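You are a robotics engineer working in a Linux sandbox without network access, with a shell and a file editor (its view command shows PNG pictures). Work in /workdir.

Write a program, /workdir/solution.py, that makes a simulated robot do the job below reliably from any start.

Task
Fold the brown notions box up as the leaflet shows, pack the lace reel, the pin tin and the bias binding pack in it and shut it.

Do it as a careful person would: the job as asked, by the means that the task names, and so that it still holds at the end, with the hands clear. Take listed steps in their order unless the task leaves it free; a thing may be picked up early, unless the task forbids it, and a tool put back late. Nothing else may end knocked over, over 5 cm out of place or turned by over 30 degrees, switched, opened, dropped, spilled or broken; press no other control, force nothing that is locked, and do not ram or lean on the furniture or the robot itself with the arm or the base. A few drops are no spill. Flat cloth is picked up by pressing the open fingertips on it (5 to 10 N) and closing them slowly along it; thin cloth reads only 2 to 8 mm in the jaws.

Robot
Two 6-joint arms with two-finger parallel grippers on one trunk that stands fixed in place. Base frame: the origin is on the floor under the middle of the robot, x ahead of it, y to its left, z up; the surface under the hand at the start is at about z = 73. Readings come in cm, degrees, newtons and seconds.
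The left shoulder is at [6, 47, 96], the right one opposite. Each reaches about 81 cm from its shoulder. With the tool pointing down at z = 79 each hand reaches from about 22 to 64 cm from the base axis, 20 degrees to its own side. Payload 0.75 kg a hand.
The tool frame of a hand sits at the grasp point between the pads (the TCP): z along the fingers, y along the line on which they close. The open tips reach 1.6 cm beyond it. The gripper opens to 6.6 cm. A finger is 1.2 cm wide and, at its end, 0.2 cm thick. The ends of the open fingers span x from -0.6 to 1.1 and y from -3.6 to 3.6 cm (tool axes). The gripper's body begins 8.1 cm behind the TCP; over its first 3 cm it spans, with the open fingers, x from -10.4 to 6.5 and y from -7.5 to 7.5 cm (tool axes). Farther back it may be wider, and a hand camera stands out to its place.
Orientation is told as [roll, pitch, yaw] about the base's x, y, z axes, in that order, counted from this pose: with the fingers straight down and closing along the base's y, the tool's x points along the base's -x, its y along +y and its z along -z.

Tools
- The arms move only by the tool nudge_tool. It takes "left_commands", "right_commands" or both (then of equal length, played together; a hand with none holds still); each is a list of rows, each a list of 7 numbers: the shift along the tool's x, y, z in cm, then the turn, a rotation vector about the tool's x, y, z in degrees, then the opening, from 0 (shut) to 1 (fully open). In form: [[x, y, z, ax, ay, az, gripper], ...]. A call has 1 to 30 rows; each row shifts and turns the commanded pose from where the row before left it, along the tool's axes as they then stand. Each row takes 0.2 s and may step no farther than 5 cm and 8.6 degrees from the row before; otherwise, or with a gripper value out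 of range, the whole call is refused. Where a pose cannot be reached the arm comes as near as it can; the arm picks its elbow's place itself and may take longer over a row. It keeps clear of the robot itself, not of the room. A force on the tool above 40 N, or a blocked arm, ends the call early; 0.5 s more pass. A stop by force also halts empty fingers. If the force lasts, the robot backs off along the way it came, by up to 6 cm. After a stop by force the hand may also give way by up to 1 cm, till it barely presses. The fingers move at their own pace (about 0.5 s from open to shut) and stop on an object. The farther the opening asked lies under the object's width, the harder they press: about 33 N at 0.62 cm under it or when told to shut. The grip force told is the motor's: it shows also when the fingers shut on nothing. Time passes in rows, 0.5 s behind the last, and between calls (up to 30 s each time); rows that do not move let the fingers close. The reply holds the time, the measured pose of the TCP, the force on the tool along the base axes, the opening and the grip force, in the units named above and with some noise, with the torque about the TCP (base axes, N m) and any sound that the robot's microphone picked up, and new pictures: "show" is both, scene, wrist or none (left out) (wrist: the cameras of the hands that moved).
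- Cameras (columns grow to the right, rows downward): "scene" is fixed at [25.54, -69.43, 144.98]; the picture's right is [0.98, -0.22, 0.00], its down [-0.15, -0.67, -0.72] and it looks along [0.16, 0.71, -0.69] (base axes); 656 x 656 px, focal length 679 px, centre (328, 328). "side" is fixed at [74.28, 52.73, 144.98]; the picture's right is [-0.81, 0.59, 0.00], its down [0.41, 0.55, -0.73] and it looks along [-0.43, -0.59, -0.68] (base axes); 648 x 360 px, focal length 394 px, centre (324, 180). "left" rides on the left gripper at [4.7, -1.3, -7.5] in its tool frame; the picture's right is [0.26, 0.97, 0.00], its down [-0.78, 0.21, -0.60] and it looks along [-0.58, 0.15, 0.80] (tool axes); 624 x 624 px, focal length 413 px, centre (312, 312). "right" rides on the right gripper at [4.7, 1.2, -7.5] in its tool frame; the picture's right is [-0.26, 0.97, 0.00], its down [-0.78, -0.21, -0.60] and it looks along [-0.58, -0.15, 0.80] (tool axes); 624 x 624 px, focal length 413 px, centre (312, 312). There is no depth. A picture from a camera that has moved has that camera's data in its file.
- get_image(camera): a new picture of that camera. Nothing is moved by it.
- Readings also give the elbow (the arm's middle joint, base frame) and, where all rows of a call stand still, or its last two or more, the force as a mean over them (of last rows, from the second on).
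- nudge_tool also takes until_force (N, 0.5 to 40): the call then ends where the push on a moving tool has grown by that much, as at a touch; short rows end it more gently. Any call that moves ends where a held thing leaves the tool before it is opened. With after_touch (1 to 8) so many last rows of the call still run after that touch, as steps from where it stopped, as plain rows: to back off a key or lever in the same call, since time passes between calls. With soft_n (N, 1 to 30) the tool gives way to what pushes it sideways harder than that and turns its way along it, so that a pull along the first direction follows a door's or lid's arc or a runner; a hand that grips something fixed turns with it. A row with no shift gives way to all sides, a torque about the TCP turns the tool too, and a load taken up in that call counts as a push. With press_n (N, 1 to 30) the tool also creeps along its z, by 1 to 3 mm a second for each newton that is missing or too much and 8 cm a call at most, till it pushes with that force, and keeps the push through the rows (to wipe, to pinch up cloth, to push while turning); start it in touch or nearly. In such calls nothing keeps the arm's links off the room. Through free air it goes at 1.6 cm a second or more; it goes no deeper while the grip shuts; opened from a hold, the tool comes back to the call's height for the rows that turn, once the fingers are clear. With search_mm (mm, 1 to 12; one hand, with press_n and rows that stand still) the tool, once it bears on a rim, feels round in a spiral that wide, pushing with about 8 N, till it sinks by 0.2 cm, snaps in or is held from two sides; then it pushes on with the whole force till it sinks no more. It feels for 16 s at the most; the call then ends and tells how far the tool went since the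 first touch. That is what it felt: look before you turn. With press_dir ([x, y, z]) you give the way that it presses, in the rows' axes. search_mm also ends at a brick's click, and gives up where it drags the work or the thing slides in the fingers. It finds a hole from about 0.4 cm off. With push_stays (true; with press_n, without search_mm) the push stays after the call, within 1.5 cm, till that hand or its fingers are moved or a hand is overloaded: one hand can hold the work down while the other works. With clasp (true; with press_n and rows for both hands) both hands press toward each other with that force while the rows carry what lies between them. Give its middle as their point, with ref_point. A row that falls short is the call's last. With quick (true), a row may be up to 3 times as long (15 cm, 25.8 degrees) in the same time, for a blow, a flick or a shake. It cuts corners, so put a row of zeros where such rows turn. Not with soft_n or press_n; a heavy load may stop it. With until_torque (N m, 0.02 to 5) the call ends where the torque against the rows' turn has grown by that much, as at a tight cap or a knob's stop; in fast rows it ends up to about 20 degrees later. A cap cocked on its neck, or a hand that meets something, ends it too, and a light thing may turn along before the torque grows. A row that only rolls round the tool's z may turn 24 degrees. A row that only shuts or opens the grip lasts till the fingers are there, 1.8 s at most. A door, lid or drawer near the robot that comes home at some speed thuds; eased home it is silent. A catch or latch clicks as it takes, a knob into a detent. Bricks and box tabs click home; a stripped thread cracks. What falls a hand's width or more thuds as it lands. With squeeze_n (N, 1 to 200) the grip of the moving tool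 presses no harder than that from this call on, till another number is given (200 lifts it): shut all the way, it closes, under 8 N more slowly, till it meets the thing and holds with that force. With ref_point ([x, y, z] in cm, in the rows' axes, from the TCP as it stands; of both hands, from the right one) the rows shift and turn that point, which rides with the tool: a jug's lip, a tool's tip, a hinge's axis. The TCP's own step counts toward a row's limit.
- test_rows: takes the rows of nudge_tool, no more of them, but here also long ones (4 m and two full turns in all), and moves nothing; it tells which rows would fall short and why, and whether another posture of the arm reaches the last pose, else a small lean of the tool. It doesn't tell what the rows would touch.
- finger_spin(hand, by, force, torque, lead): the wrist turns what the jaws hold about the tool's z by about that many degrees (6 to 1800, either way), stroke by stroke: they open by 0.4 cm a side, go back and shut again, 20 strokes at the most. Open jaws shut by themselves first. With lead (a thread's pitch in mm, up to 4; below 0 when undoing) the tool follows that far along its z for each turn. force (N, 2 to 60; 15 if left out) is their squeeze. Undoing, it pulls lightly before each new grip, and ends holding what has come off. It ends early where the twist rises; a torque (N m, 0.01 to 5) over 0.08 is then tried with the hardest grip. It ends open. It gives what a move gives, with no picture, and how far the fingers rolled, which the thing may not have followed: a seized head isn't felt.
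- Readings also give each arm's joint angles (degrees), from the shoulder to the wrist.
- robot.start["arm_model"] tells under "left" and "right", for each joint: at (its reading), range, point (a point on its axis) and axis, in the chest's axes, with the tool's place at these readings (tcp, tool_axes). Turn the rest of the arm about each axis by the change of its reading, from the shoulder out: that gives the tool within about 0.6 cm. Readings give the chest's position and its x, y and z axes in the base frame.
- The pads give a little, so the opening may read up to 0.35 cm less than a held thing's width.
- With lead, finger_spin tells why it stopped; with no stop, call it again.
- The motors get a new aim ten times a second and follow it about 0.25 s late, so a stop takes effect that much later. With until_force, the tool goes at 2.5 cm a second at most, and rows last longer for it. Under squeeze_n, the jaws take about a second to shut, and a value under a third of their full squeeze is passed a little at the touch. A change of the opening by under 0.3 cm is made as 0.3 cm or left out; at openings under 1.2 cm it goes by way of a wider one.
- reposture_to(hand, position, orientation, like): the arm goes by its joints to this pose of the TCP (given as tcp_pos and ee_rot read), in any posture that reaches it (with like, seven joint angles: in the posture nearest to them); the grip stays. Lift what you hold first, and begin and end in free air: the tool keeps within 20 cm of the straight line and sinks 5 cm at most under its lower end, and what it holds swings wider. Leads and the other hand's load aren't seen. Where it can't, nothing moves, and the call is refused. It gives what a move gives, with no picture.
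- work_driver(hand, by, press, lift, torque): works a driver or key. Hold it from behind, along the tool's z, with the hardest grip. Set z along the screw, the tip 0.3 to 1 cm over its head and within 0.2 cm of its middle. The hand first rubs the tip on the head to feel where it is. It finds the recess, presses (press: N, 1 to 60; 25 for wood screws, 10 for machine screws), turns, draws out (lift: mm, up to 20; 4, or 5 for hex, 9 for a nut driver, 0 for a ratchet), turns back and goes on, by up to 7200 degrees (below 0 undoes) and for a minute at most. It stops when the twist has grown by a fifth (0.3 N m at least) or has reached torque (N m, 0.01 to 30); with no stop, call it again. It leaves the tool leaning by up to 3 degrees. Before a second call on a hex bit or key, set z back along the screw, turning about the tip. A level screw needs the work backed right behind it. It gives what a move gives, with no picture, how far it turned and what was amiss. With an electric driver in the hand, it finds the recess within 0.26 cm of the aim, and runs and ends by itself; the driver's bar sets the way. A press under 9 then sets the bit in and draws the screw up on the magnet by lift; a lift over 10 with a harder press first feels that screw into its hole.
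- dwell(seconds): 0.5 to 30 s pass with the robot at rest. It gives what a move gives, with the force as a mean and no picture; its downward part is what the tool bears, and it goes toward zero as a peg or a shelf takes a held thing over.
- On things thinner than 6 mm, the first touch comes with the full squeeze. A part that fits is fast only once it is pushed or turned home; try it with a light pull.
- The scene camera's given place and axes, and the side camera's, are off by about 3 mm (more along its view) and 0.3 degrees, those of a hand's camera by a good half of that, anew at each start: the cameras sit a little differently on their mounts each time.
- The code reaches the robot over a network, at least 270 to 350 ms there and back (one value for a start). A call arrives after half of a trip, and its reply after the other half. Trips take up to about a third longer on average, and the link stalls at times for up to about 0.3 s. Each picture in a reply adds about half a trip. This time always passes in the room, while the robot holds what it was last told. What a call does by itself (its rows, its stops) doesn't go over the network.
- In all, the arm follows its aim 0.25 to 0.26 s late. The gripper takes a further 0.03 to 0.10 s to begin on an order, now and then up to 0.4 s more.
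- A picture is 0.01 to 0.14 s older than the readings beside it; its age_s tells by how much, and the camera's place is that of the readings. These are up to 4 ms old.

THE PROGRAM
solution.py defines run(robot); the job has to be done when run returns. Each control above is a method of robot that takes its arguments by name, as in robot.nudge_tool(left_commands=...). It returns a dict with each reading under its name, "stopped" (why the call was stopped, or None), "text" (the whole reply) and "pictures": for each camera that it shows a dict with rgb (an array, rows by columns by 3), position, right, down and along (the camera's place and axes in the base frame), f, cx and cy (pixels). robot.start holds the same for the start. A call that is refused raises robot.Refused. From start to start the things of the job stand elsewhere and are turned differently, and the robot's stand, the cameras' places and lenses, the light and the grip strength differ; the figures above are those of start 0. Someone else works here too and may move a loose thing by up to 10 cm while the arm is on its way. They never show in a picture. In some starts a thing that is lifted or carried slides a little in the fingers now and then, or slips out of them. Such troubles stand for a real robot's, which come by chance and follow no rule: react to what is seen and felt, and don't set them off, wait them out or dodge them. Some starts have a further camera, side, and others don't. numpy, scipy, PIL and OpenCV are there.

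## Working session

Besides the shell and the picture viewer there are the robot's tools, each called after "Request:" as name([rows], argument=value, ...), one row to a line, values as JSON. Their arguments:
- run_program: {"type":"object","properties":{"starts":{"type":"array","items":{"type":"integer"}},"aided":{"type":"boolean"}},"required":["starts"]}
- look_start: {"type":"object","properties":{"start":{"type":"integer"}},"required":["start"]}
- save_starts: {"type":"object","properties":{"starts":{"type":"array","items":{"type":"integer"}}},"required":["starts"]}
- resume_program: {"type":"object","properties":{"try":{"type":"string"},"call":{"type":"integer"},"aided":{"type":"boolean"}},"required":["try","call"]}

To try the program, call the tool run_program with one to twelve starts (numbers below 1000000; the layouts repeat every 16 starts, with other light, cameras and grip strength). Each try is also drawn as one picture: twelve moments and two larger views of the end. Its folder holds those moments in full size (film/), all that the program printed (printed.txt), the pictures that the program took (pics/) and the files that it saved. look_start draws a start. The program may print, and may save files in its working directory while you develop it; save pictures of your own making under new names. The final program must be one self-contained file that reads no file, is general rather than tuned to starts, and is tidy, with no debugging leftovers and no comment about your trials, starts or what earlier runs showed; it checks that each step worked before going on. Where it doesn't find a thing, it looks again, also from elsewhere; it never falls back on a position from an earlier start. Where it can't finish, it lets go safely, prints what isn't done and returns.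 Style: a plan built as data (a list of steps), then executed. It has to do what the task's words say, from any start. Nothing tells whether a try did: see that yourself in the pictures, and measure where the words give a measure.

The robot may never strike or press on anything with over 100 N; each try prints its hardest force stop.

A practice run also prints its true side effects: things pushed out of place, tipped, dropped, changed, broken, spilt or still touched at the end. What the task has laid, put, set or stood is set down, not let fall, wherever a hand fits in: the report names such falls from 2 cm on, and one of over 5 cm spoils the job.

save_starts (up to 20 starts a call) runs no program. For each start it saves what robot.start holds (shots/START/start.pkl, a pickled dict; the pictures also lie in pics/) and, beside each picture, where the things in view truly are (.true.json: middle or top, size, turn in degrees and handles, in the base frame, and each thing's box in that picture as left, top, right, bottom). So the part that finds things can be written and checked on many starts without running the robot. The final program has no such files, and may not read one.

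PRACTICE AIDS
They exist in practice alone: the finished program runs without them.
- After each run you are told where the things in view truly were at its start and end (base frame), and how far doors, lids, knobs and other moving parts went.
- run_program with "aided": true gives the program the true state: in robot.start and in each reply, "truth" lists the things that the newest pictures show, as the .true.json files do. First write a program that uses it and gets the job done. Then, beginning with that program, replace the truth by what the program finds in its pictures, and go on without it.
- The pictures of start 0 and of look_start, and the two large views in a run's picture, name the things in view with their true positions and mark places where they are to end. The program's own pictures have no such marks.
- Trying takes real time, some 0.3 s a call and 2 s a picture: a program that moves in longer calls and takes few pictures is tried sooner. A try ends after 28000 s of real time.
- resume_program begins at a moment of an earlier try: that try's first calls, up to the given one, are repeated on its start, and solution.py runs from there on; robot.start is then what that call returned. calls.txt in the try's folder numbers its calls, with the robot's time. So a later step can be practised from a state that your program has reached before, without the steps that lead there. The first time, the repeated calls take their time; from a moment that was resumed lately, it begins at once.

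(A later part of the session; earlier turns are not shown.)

```bash
cd /workdir && ls && wc -l src/*.py
```

```text
build.sh
dev
dev.sh
lib.py
lib0.py
mk.sh
pics
plot.py
runs
sheet.py
shots
solution.py
src
start0
tmp
   79 src/00_head.py
  317 src/10_arm.py
  132 src/20_box.py
  303 src/30_vision.py
   64 src/35_calib.py
   88 src/37_goods.py
  172 src/50_job.py
  132 src/60_goods.py
  283 src/70_front.py
  142 src/72_wall.py
   70 src/90_plan.py
   78 src/dev_log.py
 1860 total
```

```bash
cd /workdir && cat src/00_head.py src/10_arm.py
```

```text
"""Fold the notions box, pack the lace reel, the pin tin and the bias binding pack, and shut it.

The job is the list PLAN at the end of the file. Every step looks at the box with a hand camera,
acts, looks again to check the result, and is repeated if the check fails.

Units are cm, degrees and newtons. The box has its own frame: u across, v from the front wall
toward the lid, z up from the middle of the floor card. Points of a panel are given as they lie in
the flat blank.
"""
import itertools
from collections import namedtuple
from contextlib import suppress
from functools import cached_property, partial

import cv2
import numpy as np
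from scipy.spatial import cKDTree
from scipy.spatial.transform import Rotation


class Trouble(Exception):
    """A step did not come out as it should."""


# ---------------------------------------------------------------------------------- geometry

X, Y, UP = np.eye(3)
TABLE = 73.0


def unit(vector):
    return np.asarray(vector, float) / np.linalg.norm(vector)


def cos(angle):
    return np.cos(np.radians(angle))


def sin(angle):
    return np.sin(np.radians(angle))


def atan(y, x):
    return np.degrees(np.arctan2(y, x))


def wrap(angle):
    return (angle + 180) % 360 - 180


def turn(vector):
    """The rotation matrix of a rotation vector."""
    return cv2.Rodrigues(np.radians(np.asarray(vector, float)))[0]


def turn_of(matrix):
    """The rotation vector of a rotation matrix."""
    return Rotation.from_matrix(matrix).as_rotvec(degrees=True)


def heading(angle):
    return np.array([cos(angle), sin(angle), 0.0])


def grid(*axes):
    """All combinations of the given values, one to a row."""
    return np.stack(np.meshgrid(*axes, indexing="ij"), -1).reshape(-1, len(axes))


def span(half, step):
    """Values from -half to half, zero among them."""
    count = int(half / step)
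    return np.arange(-count, count + 1) * step


def outside(corners, points):
    """How far points lie outside the convex hull of the corners, seen from above."""
    hull = cv2.convexHull(np.float32(corners)[:, :2])
    return -np.array([cv2.pointPolygonTest(hull, (float(point[0]), float(point[1])), True) for point in points])


# ---------------------------------------------------------------------------------- the arms

TIP = 1.6  # from the TCP to the fingertips
OPEN = 6.6
ROWS = 30  # to a call
TOOL = 19.97  # from the wrist to the TCP
UPPER_ARM = np.array([5.955, 0, 30])
FOREARM = 30.0
LOWEST = np.array([-175, -104, 20, -175, -105, -175])
HIGHEST = np.array([175, 70, 178, 175, 126, 175])
GIVE = np.array([0.87, 0.26, 0.2, 0.69, 0.33, 8.0])  # degrees that each joint yields to a N m
ERROR_SPREAD = np.r_[[1.5] * 6, [0.2] * 3]  # of the joints' zeros and of the camera's turn on its mount
FINGERS_DOWN = np.diag([-1.0, 1.0, -1.0])


class Aim(namedtuple("Aim", "position axes width load")):
    """A true pose for the tool, an opening, and the force and torque that the tool will meet there."""

    def shifted(self, shift):
        return self._replace(position=self.position + shift)

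    def raised(self, height):
        return self.shifted(height * UP).free()

    def opened(self, width):
        return self._replace(width=width)

    def free(self):
        return self._replace(load=np.zeros(6))

    def against(self, force, point=None):
        lever = TIP * self.axes[:, 2] if point is None else point - self.position
        return self._replace(load=np.r_[force, np.cross(lever, force)])


def tool_axes(pointing, closing):
    pointing = unit(pointing)
    closing = unit(closing - pointing * (closing @ pointing))
    return np.column_stack([np.cross(closing, pointing), closing, pointing])


def fingertip(point, axes, width=0.0, finger=0, corner=0.0, force=(0, 0, 0)):
    """The aim that brings one fingertip (finger -1 or 1), or the middle between both, to a point."""
    position = point - axes @ [corner, finger * width / 2, TIP]
    return Aim(position, axes, width, None).against(np.asarray(force, float), point)


def low_corner(axes, down=-UP):
    """Where along the tool's x a fingertip first touches a surface that lies in the given direction."""
    return 0.6 * np.clip(axes[:, 0] @ down / 0.05, -1, 1)


class Arm:
    """Kinematics and motion of one arm. Its joints are soft and their zeros are off, so every command
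    is corrected for the calibrated zeros, for gravity, for friction and for the expected load."""

    def __init__(self, link, name, side):
        self.link, self.name, self.side = link, name, side
        model = link.readings["arm_model"][name]
        self.shoulder = np.round(link.readings["chest position"], 1) + model["point"][1]
        self.signs = np.array([-side, 1, 1, -side, 1, -side])
        self.errors, self.camera_shift = np.zeros(9), np.zeros(3)
        self.opening = min(self.width, OPEN)
        self.steady = self.stale = False
        self.adopt()

    def reading(self, name):
        return self.link.readings[f"{self.name}_{name}"]

    @property
    def width(self):
        return self.reading("width")

    def read_pose(self):
        axes = Rotation.from_euler("xyz", self.reading("ee_rot"), degrees=True).as_matrix() @ FINGERS_DOWN
        return np.array(self.reading("tcp_pos")), axes

    def adopt(self):
        """Take the present pose as the target."""
        self.target, self.command = self.joints(), self.read_pose()
        self.friction, self.load, self.drifted = np.zeros(6), np.zeros(6), True

    def chain(self, joints):
        waist = turn(UP * joints[0])
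        upper = waist @ turn(Y * joints[1])
        elbow = self.shoulder + upper @ UPPER_ARM
        fore = upper @ turn(Y * joints[2])
        wrist = elbow + FOREARM * fore[:, 2]
        rolled = fore @ turn(UP * joints[3])
        tool = rolled @ turn(Y * joints[4]) @ turn(UP * joints[5])
        pivots = np.array([self.shoulder, self.shoulder, elbow, elbow, wrist, wrist])
        axes = np.array([UP, waist[:, 1], waist[:, 1], fore[:, 2], rolled[:, 1], tool[:, 2]])
        return wrist + TOOL * tool[:, 2], tool, pivots, axes

    def forward(self, joints):
        return self.chain(joints)[:2]

    def jacobian(self, joints):
        position, _, pivots, axes = self.chain(joints)
        return np.vstack([np.cross(axes, position - pivots).T, axes.T])

    def stretch(self, aim):
        return np.linalg.norm(aim.position - TOOL * aim.axes[:, 2] - self.shoulder)

    def inverse(self, position, axes, near=None):
        """True joint angles for a pose, or None where it is out of reach."""
        wrist = position - TOOL * axes[:, 2] - self.shoulder
        upper, offset = np.linalg.norm(UPPER_ARM), atan(UPPER_ARM[0], UPPER_ARM[2])
        bend = (wrist @ wrist - upper ** 2 - FOREARM ** 2) / (2 * upper * FOREARM)
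        if abs(bend) > 1:
            return None
        bend = np.degrees(np.arccos(bend))
        waist = atan(wrist[1], wrist[0])
        lift = atan(np.hypot(*wrist[:2]), wrist[2]) - atan(FOREARM * sin(bend), upper + FOREARM * cos(bend)) - offset
        rest = (turn(UP * waist) @ turn(Y * (lift + bend + offset))).T @ axes
        joints = np.array([waist, lift, bend + offset, atan(rest[1, 2], rest[0, 2]),
                           atan(np.hypot(rest[0, 2], rest[1, 2]), rest[2, 2]), atan(rest[2, 1], -rest[2, 0])])
        flipped = wrap(joints * [1, 1, 1, 1, -1, 1] + [0, 0, 0, 180, 0, 180])
        if near is not None and np.abs(flipped - near).sum() < np.abs(joints - near).sum():
            joints = flipped
        return joints if (joints > LOWEST + 1).all() and (joints < HIGHEST - 1).all() else None

    def reaches(self, aims, stretch=57.5):
        """Whether the arm can pass through these aims with some play left in every joint."""
        path = [self.inverse(aim.position, aim.axes) for aim in aims]
        if any(joints is None for joints in path) or max(map(self.stretch, aims)) > stretch:
            return False
        path = np.array(path)
        return bool((path[:, 3:] > [-120, 12, -170]).all() and (path[:, 3:] < [120, 120, 170]).all()
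                    and (np.abs(np.diff(path, axis=0)) < 120).all())

    def joints(self):
        """The joint readings, sharpened by the finer reading of the tool's pose."""
        joints = np.array(self.reading("joint angles"), float)[[0, 1, 3, 4, 5, 6]] * self.signs
        position, axes = self.forward(joints)
        read_position, read_axes = self.read_pose()
        slope = np.vstack([self.jacobian(joints) * np.r_[[np.radians(2.5)] * 3, 1, 1, 1][:, None], np.eye(6)])
        misfit = np.r_[2.5 * (read_position - position), turn_of(read_axes @ axes.T), np.zeros(6)]
        return joints + np.linalg.lstsq(slope, misfit, rcond=None)[0]

    def pose(self):
        """Where the tool truly is."""
        return Aim(*self.forward(self.joints() + self.errors[:6]), self.width, np.zeros(6))

    def aim(self):
        """Where the tool is meant to be."""
        return Aim(*self.forward(self.target + self.errors[:6]), self.opening, self.load)

    def solve(self, position, axes, near=None):
        joints = self.inverse(position, axes, None if near is None else near + self.errors[:6])
        if joints is None:
            raise Trouble(f"the {self.name} hand cannot reach {np.round(position)}")
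        return joints - self.errors[:6]

    def ordered_pose(self):
        """The pose to command so that the arm comes to rest at its target."""
        _, tool, pivots, axes = self.chain(self.target)
        masses = ((0.8, (pivots[1] + pivots[2]) / 2), (0.7, (pivots[2] + pivots[4]) / 2),
                  (0.9, pivots[4] + 7 * tool[:, 2]))
        shoulder, elbow = (sum(np.cross(centre - pivots[joint], -0.0981 * mass * UP) @ axes[joint]
                               for mass, centre in masses[joint - 1:]) for joint in (1, 2))
        sag = np.array([0, 0.145 * shoulder, 0.11 * elbow, 0, 0, 0])
        sticking = self.friction * [0.12, 0.35 + 0.055 * abs(shoulder), 0.3, 0.15, 0.2, 0.15]
        yielding = GIVE * (self.jacobian(self.target).T @ self.load) / 100
        return self.forward(self.target - sag + sticking - yielding)

    def advance(self, joints, opening, load):
        if not self.steady:
            self.friction = np.clip(self.friction + (joints - self.target) / 0.12, -1, 1)
        self.target, self.opening, self.load = joints, opening, load
        return (*self.ordered_pose(), opening)

    def row_to(self, position, axes, opening):
        """The row that takes the command to a pose, or as far toward it as a row may go."""
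        old_position, old_axes = self.command
        shift, spin = old_axes.T @ (position - old_position), turn_of(old_axes.T @ axes)
        share = 1 / max(1, np.linalg.norm(shift) / 4.9, np.linalg.norm(spin) / 8.5)
        self.command = old_position + old_axes @ shift * share, old_axes @ turn(spin * share)
        return [*map(float, np.r_[shift, spin] * share), float(np.clip(opening / OPEN, 0, 1))]

    def rows_needed(self, aim, step, spin):
        start = self.aim()
        return max(1, np.linalg.norm(aim.position - start.position) / step,
                   np.linalg.norm(turn_of(start.axes.T @ aim.axes)) / spin,
                   np.linalg.norm((aim.load - start.load)[:3]) / 5)

    def glide(self, aim, count):
        """Commands for a straight move to an aim."""
        start = self.aim()
        spin = turn_of(start.axes.T @ aim.axes)
        return [self.advance(self.solve(start.position + share * (aim.position - start.position),
                                        start.axes @ turn(share * spin), self.target),
                             aim.width, start.load + share * (aim.load - start.load))
                for share in np.arange(1, count + 1) / count]

    def go(self, *aims, **options):
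        return self.link.move({self: aims}, **options)

    def press(self, force, *aims, way=-UP, push_stays=True, **options):
        """Go through the aims while the tool bears with a force."""
        direction = [float(x) for x in aims[len(aims) // 2].axes.T @ way]
        self.drifted = True
        return self.go(*aims, press_n=float(force), press_dir=direction, push_stays=push_stays, **options)

    def brace(self, way):
        """From now on, allow for the joints' friction as for a motion in this direction."""
        self.friction, self.steady = np.sign(np.linalg.solve(self.jacobian(self.target), np.r_[way, 0, 0, 0])), True
        self.friction[[0, 3, 5]] = 0

    def settle(self):
        """Set the command afresh, in free air, after it has crept or been reset."""
        self.steady, self.load, self.friction = False, np.zeros(6), np.sign(self.target - self.joints())
        position, axes = self.ordered_pose()
        angles = Rotation.from_matrix(axes @ FINGERS_DOWN).as_euler("xyz", degrees=True)
        self.link.call("reposture_to", hand=self.name, position=position.tolist(), orientation=angles.tolist(),
                       like=np.insert(self.target * self.signs, 2, 0).tolist())
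        self.command, self.drifted = (position, axes), False

    def rise(self, height):
        """Lift the fingertips straight up to a height."""
        aim = self.aim()
        self.steady = False
        lift = height - (aim.position + TIP * aim.axes[:, 2])[2]
        if lift > 0.3:
            self.go(aim.free(), self.within_reach(aim.raised(lift)), step=3)
        if self.drifted:
            self.settle()

    def within_reach(self, aim):
        """The aim, drawn in toward the shoulder as far as the arm needs."""
        inward = unit((self.shoulder - aim.position) * [1, 1, 0])
        while self.stretch(aim) > 59.3 and (self.shoulder - aim.position) @ inward > 10:
            aim = aim.shifted(0.5 * inward)
        return aim

    def travel(self, aim, height=82.0, **options):
        """Rise, swing over by the joints with the fingertips above a height, and come down to the aim."""
        self.rise(height)
        above = self.within_reach(aim.raised(max(0, height - (aim.position + TIP * aim.axes[:, 2])[2])))
        start, goal = self.target, self.solve(above.position, above.axes)
        count = int(max(self.rows_needed(above, 4, 7), np.abs(goal - start).max() / 6)) + 1
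        path = []
        for share in np.arange(1, count + 1) / count:
            position, axes = self.forward(start + share * (goal - start) + self.errors[:6])
            lack = max(0, height - (position + TIP * axes[:, 2])[2])
            path.append(self.within_reach(Aim(position + lack * UP, axes, aim.width, np.zeros(6))))
        if np.linalg.norm(above.position - aim.position) > 0.01:
            path.append(aim.free())
        self.go(*path, step=4.5, spin=8, **options)

    def picture(self):
        return View(self.link.call("get_image", camera=self.name)["pictures"][self.name], self)


class Link:
    """The robot with its two arms and its latest readings."""

    def __init__(self, robot):
        self.robot, self.readings, self.sounds = robot, dict(robot.start), ""
        self.arms = [Arm(self, "left", 1), Arm(self, "right", -1)]

    def call(self, control, **arguments):
        try:
            reply = getattr(self.robot, control)(**arguments)
        except self.robot.Refused as refusal:
            for arm in self.arms:
                arm.drifted = True
            raise Trouble(f"{control} was refused: {refusal}") from refusal
        self.readings.update(reply)
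        self.sounds += reply.get("heard") or ""
        return reply

    def fixed_views(self):
        names = [name for name in self.robot.start["pictures"] if name not in ("left", "right")]
        return [View(self.call("get_image", camera=name)["pictures"][name]) for name in names]

    def move(self, ways, step=2.5, spin=5.0, **options):
        """Take one or both arms through their aims, in step with each other."""
        commands = {arm: [] for arm in ways}
        try:
            for index in range(max(map(len, ways.values()))):
                aims = {arm: way[min(index, len(way) - 1)] for arm, way in ways.items()}
                count = int(np.ceil(max(arm.rows_needed(aim, step, spin) for arm, aim in aims.items()) - 1e-3))
                for arm, aim in aims.items():
                    commands[arm] += arm.glide(aim, count)
        except Trouble:
            for arm in ways:
                arm.target, arm.load, arm.drifted = arm.joints(), np.zeros(6), True
            raise
        done, total = 0, len(next(iter(commands.values())))
        while done < total:
            self.restore([arm for arm in self.arms if arm not in ways])
            reply = self.call("nudge_tool", **options, **{
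                f"{arm.name}_commands": [arm.row_to(*command) for command in planned[done:done + ROWS]]
                for arm, planned in commands.items()})
            stopped = reply["stopped"] or ""
            if stopped:
                for arm in self.arms:
                    arm.command, arm.drifted, arm.stale = arm.read_pose(), True, arm not in ways
            if "left the tool" in stopped:
                done += int(stopped.split("row ")[1].split()[0])
            elif stopped or "out of reach" in reply["text"]:
                for arm in ways:
                    arm.adopt()
                raise Trouble(stopped or "an arm fell short of its aim")
            else:
                done += ROWS

    def restore(self, arms):
        """A stop resets both commands; give an idle arm its own back, so that it goes on holding."""
        for arm in arms:
            if arm.stale:
                arm.stale = False
                command = (*arm.ordered_pose(), arm.opening)
                self.call("nudge_tool", **{f"{arm.name}_commands": [arm.row_to(*command) for _ in range(2)]})
```

```bash
cd /workdir && cat src/20_box.py src/50_job.py
```

```text
# ---------------------------------------------------------------------------------- the box

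SKIN = 0.15  # half the thickness of the card
TABS = 3.1, 6.4  # where the inner wall's tabs and the floor's slots begin and end, to either side

Panel = namedtuple("Panel", "parent hinge outward length outline")


def blank_panels():
    """The panels of the blank. Each outline runs anticlockwise and begins with the hinge."""
    middle = {
        "floor": (None, 0, 0, [(8.65, -6.9), (8.65, 6.9)]),
        "front wall": ("floor", -6.9, -1, [(8.74, -6.9), (8.74, -11.7)]),
        "wall top": ("front wall", -11.7, -1, [(8.37, -11.7), (8.37, -12.41)]),
        "inner wall": ("wall top", -12.41, -1, [(8.33, -12.41), (8.12, -17.0)]),
        "back wall": ("floor", 6.9, 1, [(8.65, 6.9), (8.65, 11.7)]),
        "lid": ("back wall", 11.7, 1, [(8.2, 11.7), (8.2, 24.5)]),
        "flap": ("lid", 24.5, 1, [(7.7, 24.5), (6.6, 28.45)]),
    }
    paired = {
        "side": ("floor", (8.65, 0), (1, 0), 4.8, [(8.65, 6.57), (8.65, -6.57), (13.45, -6.57), (13.45, 6.57)]),
        "front ear": ("side", (8.65, -6.57), (0, -1), 6.0,
                      [(13.28, -6.57), (8.95, -6.57), (8.95, -12.55), (12.28, -12.55), (13.28, -10.5)]),
        "back ear": ("side", (8.65, 6.57), (0, 1), 5.4,
                     [(8.95, 6.57), (13.28, 6.57), (13.28, 10.1), (12.28, 12.0), (8.95, 12.0)]),
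        "wing": ("lid", (8.2, 19.3), (1, 0), 4.0,
                 [(8.2, 23.7), (8.2, 12.1), (9.3, 12.5), (10.4, 13.4), (11.4, 14.8), (12.2, 16.5), (12.2, 22.2)]),
    }
    panels = {}
    for name, (parent, v, way, (near, far)) in middle.items():
        outline = np.array([(-near[0], near[1]), near, far, (-far[0], far[1])])
        if way < 0:
            outline = outline * [-1, 1]
        panels[name] = Panel(parent, v * Y, way * Y, abs(far[1] - near[1]), outline)
    for (name, (parent, hinge, outward, length, outline)), (word, way) in itertools.product(
            paired.items(), (("left", -1), ("right", 1))):
        outline = np.array(outline) * [way, 1]
        if way < 0:
            outline = np.roll(outline[::-1], 2, 0)
        panels[f"{word} {name}"] = Panel(parent if parent in middle else f"{word} {parent}",
                                         np.array([way * hinge[0], hinge[1], 0]),
                                         np.array([way * outward[0], outward[1], 0]), length, outline)
    return panels


PANELS = blank_panels()
NAMES = list(PANELS)


class Box:
    """The place of the box (x, y, yaw) and the angle of each crease, 0 when flat."""

    def __init__(self, place, angles=None):
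        self.place = np.array(place, float)
        self.angles = {name: 0.0 for name in PANELS} | (angles or {})
        self.frames = {}

    def __getitem__(self, name):
        return self.angles[name]

    def bent(self, angles):
        return Box(self.place, self.angles | angles)

    def moved(self, place):
        return Box(place, self.angles)

    def frame(self, name="floor"):
        """The rotation and shift that take points of the flat blank to where this panel has them."""
        if name not in self.frames:
            parent, hinge, outward, _, _ = PANELS[name]
            if parent is None:
                self.frames[name] = turn(UP * self.place[2]), np.array([*self.place[:2], TABLE + SKIN])
            else:
                axes, origin = self.frame(parent)
                fold = turn(np.array([outward[1], -outward[0], 0]) * self.angles[name])
                self.frames[name] = axes @ fold, origin + axes @ (hinge - fold @ hinge)
        return self.frames[name]

    def point(self, name, u, v, z=0.0):
        axes, origin = self.frame(name)
        return origin + axes @ [u, v, z]

    def outside(self, name, distance, gap=0.0, along=0.0):
        """The point on a panel's outer face at a distance from its hinge, or a gap off that face."""
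        _, hinge, outward, _, _ = PANELS[name]
        return self.point(name, *(hinge + distance * outward + along * np.cross(outward, UP) - (SKIN + gap) * UP))

    def normal(self, name):
        """The way that a panel moves when it is folded further."""
        return self.frame(name)[0][:, 2]

    def hinge(self, name):
        """The middle of a panel's hinge, and the way that the panel points when it is unfolded."""
        parent, hinge, outward, _, _ = PANELS[name]
        return self.point(parent, *hinge), self.frame(parent)[0] @ outward

    @property
    def across(self):
        return heading(self.place[2])

    @property
    def backward(self):
        return heading(self.place[2] + 90)

    def footprint(self):
        """The corners of all panels, seen from above."""
        return np.array([self.point(name, *corner)[:2] for name in PANELS for corner in PANELS[name].outline])


def edge_samples(spacing=0.4):
    """Points along all edges of the card: the panel, the point, the edge's outward normal, and the panel
    whose crease runs there (the floor's number for a free edge)."""
    rows = []
    for number, (name, panel) in enumerate(PANELS.items()):
        for index, (start, end) in enumerate(zip(panel.outline, np.roll(panel.outline, -1, 0))):
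            length, way = np.linalg.norm(end - start), unit(end - start)
            for distance in np.arange(0.3, length - 0.25, spacing):
                point, normal = np.r_[start + distance * way, 0], np.array([way[1], -way[0], 0])
                joined = [k for k, child in enumerate(PANELS.values())
                          if child.parent == name and child.outward @ normal > 0.99]
                crease = number if index == 0 and panel.parent else joined[0] if joined else 0
                if name == "inner wall" and normal[1] < -0.99 and TABS[0] < abs(point[0]) < TABS[1]:
                    point += 0.27 * normal
                rows.append((number, point, normal, crease))
    for way, u, (v, facing) in itertools.product((-1, 1), np.arange(*TABS, spacing), ((-6.0, -1), (-6.45, 1))):
        rows.append((0, np.array([way * u, v, 0]), facing * Y, 0))
    return [np.array(column) for column in zip(*rows)]


EDGE_PANEL, EDGE_POINT, EDGE_NORMAL, EDGE_CREASE = edge_samples()


# ---------------------------------------------------------------------------------- looking

SIGHT = unit([-0.4, 0, 0.92])  # the clearest line of sight of a hand camera, in tool axes
EYE = np.array([4.7, 0, -7.5])

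# roll of the tool, lean along the arm, lean across it, distance of the camera
CALIBRATION_VIEWS = [(0, 0, 0, 30), (75, 10, 0, 24), (40, -10, -15, 24), (0, 15, -28, 27),
                     (0, 25, 0, 29), (0, 12, 28, 27), (-75, 10, 0, 24), (-125, 20, 0, 27)]
SURVEY_SPOTS = [(46, 32), (60, 30), (36, 42), (54, 46), (36, 22), (62, 14)]


class Job:
    """What is known of the box and the goods, and which hand has which part."""

    def __init__(self, robot):
        self.link = Link(robot)
        self.arms = self.link.arms
        self.box = None
        self.calibrated = False
        self.goods = {}  # where each thing lies on the table
        self.packed = set()
        self.table = None  # the points of the table top with nothing on them but the box and the goods
        self.holding = {}  # the arms that hold the box, and how
        self.clicks = 0

    @property
    def way(self):
        """1 if the lid lies toward the robot's left, else -1."""
        return 1 if self.box.backward[1] > 0 else -1

    @property
    def front(self):
        """The arm on the side of the front wall."""
        return self.arms[self.way > 0]

    @property
    def back(self):
        return self.arms[self.way < 0]

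    def station(self, spot):
        """The place of a box that stands square to the robot, its floor at x and at y toward the lid."""
        return np.array([spot[0], self.way * spot[1], 90 - 90 * self.way])

    def on_table(self, points):
        return cKDTree(self.table).query(np.asarray(points)[:, :2])[0] < 0.75

    @property
    def front_station(self):
        """Where the blank is best worked on, as far as the table leaves room beyond its front end."""
        for y in (-14, -13, -12, -11):
            box = Box(self.station((37.4, y)))
            if self.on_table([box.point("floor", u, v) for u, v in grid(span(4, 1), range(-20, -14))]).mean() > 0.97:
                break
        return box.place


def bearing(arm, point):
    return atan(point[1] - arm.shoulder[1], point[0] - arm.shoulder[0])


def leaning(direction, lean):
    """Tool axes with the fingers leaning in a direction and the jaws level."""
    return tool_axes(heading(direction) * sin(lean) - UP * cos(lean), heading(direction + 90))


def arm_axes(arm, point, lean=0.0, sideways=0.0, roll=0.0):
    """Tool axes that lean away from the shoulder, and sideways, on the way to a point."""
    direction = bearing(arm, point)
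    return turn(heading(direction) * sideways * arm.side) @ leaning(direction, lean) @ turn(UP * roll * arm.side)


def looking_at(arm, point, axes, distance):
    """The aim from which the open hand's camera sees a point, or as near to it as the arm reaches."""
    aim = Aim(point - axes @ (EYE + distance * SIGHT), axes, OPEN, np.zeros(6))
    inward = unit((arm.shoulder - point) * [1, 1, 0])
    while arm.stretch(aim) > 57:
        aim = aim.shifted(inward)
    return aim


def least_lean(arm, plan, leans=range(0, 50, 5), stretch=56.5):
    """The first lean for which the arm reaches all the aims of a plan."""
    for lean in leans:
        if arm.reaches(plan(lean), stretch):
            return lean
    raise Trouble(f"the work is out of the {arm.name} hand's reach")


def rest(job, *arms, height=90):
    for arm in arms or job.arms:
        job.holding.pop(arm, None)
        arm.travel(Aim(np.array([30, 33 * arm.side, 99.0]), FINGERS_DOWN, OPEN, np.zeros(6)), height)


def fits(box, views):
    gain, counted = box_agreement(box, views)
    return counted > 25 and gain > 0.55 * counted


def see(job, views, *names, swing=35):
    """Bring the place of the box, and the angles of the named creases, up to date."""
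    def follow(box):
        box = search_place(box, views, box.place + grid(span(1.6, 0.4), span(1.6, 0.4), span(6, 1.5)), 0.3)
        for name in names * min(2, len(names)):
            expected = job.box[name]
            box = search_angle(box, views, name, max(-18 * ("ear" in name), expected - swing), min(expected + swing, 112))
        return fit_box(box, views, loose=names)

    box = follow(job.box)
    if not fits(box, views):
        wide = views + job.link.fixed_views()
        box = search_place(job.box, wide, job.box.place + grid(span(13, 1), span(13, 1), span(45, 5)), 0.9)
        box = follow(box)
    job.box = box
    return fits(box, views)


def look(job, arm, point, *names, axes=None, distance=21.0, height=82.0, swing=35):
    """Look at a point of the box, and from farther off if what is seen there does not fit."""
    for farther, roll in ((0, 0), (8, 25), (12, -25)):
        tool = arm_axes(arm, point) if axes is None else axes
        arm.travel(looking_at(arm, point, tool @ turn(UP * roll), distance + farther), height)
        if see(job, [arm.picture()], *names, swing=swing):
            return
    raise Trouble("the box is not seen as expected")


def calibrate(job):
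    """Find the blank, look at it from several sides with each hand, and learn the arms' errors."""
    rest(job)
    fixed = job.link.fixed_views()
    box, views = find_blank(fixed), []
    for arm in job.arms:
        spot = min((box.point("floor", 0, v) for v in (-6, 17)), key=lambda p: np.linalg.norm(p - arm.shoulder))
        spot[0] = min(spot[0], 44)
        for roll, lean, sideways, distance in CALIBRATION_VIEWS:
            aim = looking_at(arm, spot, arm_axes(arm, spot, lean, sideways, roll), distance)
            if arm.reaches([aim]):
                arm.travel(aim)
                views.append(arm.picture())
        rest(job, arm)
    job.box = fit_calibration(box, job.arms, views)
    job.calibrated = sum(fits(job.box, [view]) for view in views) >= len(views) - 1


def survey(job):
    """Look over the table until all goods that are not packed have been found, and note where it is bare."""
    views, job.goods = [], {}
    for number, (x, y) in enumerate(SURVEY_SPOTS):
        for arm in job.arms:
            if arm not in job.holding:
                spot = np.array([x, y * arm.side, TABLE])
                arm.travel(looking_at(arm, spot, arm_axes(arm, spot), 34), 92)
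                views.append(arm.picture())
        fresh = views[-len(job.arms):] + (job.link.fixed_views() if number == 1 else [])
        for name, view in itertools.product(GOODS, fresh):
            if name not in job.goods and name not in job.packed:
                place = spot_good(GOODS[name], view)
                if place is not None:
                    job.goods[name] = place
        views += fresh[len(job.arms):]
        if number and len(job.goods) + len(job.packed) == len(GOODS):
            break
    if job.table is None or not job.holding:
        points = grid(np.arange(20, 76.0), np.arange(-60, 61.0), [TABLE])
        free = bare_table(views, points) | (outside(job.box.footprint(), points) < 1.5) & (points[:, 0] > 29)
        for name, place in job.goods.items():
            free |= np.linalg.norm(points[:, :2] - place[:2], axis=1) < radius(GOODS[name]) + 2
        job.table = points[free, :2]
    rest(job, *(arm for arm in job.arms if arm not in job.holding))
```

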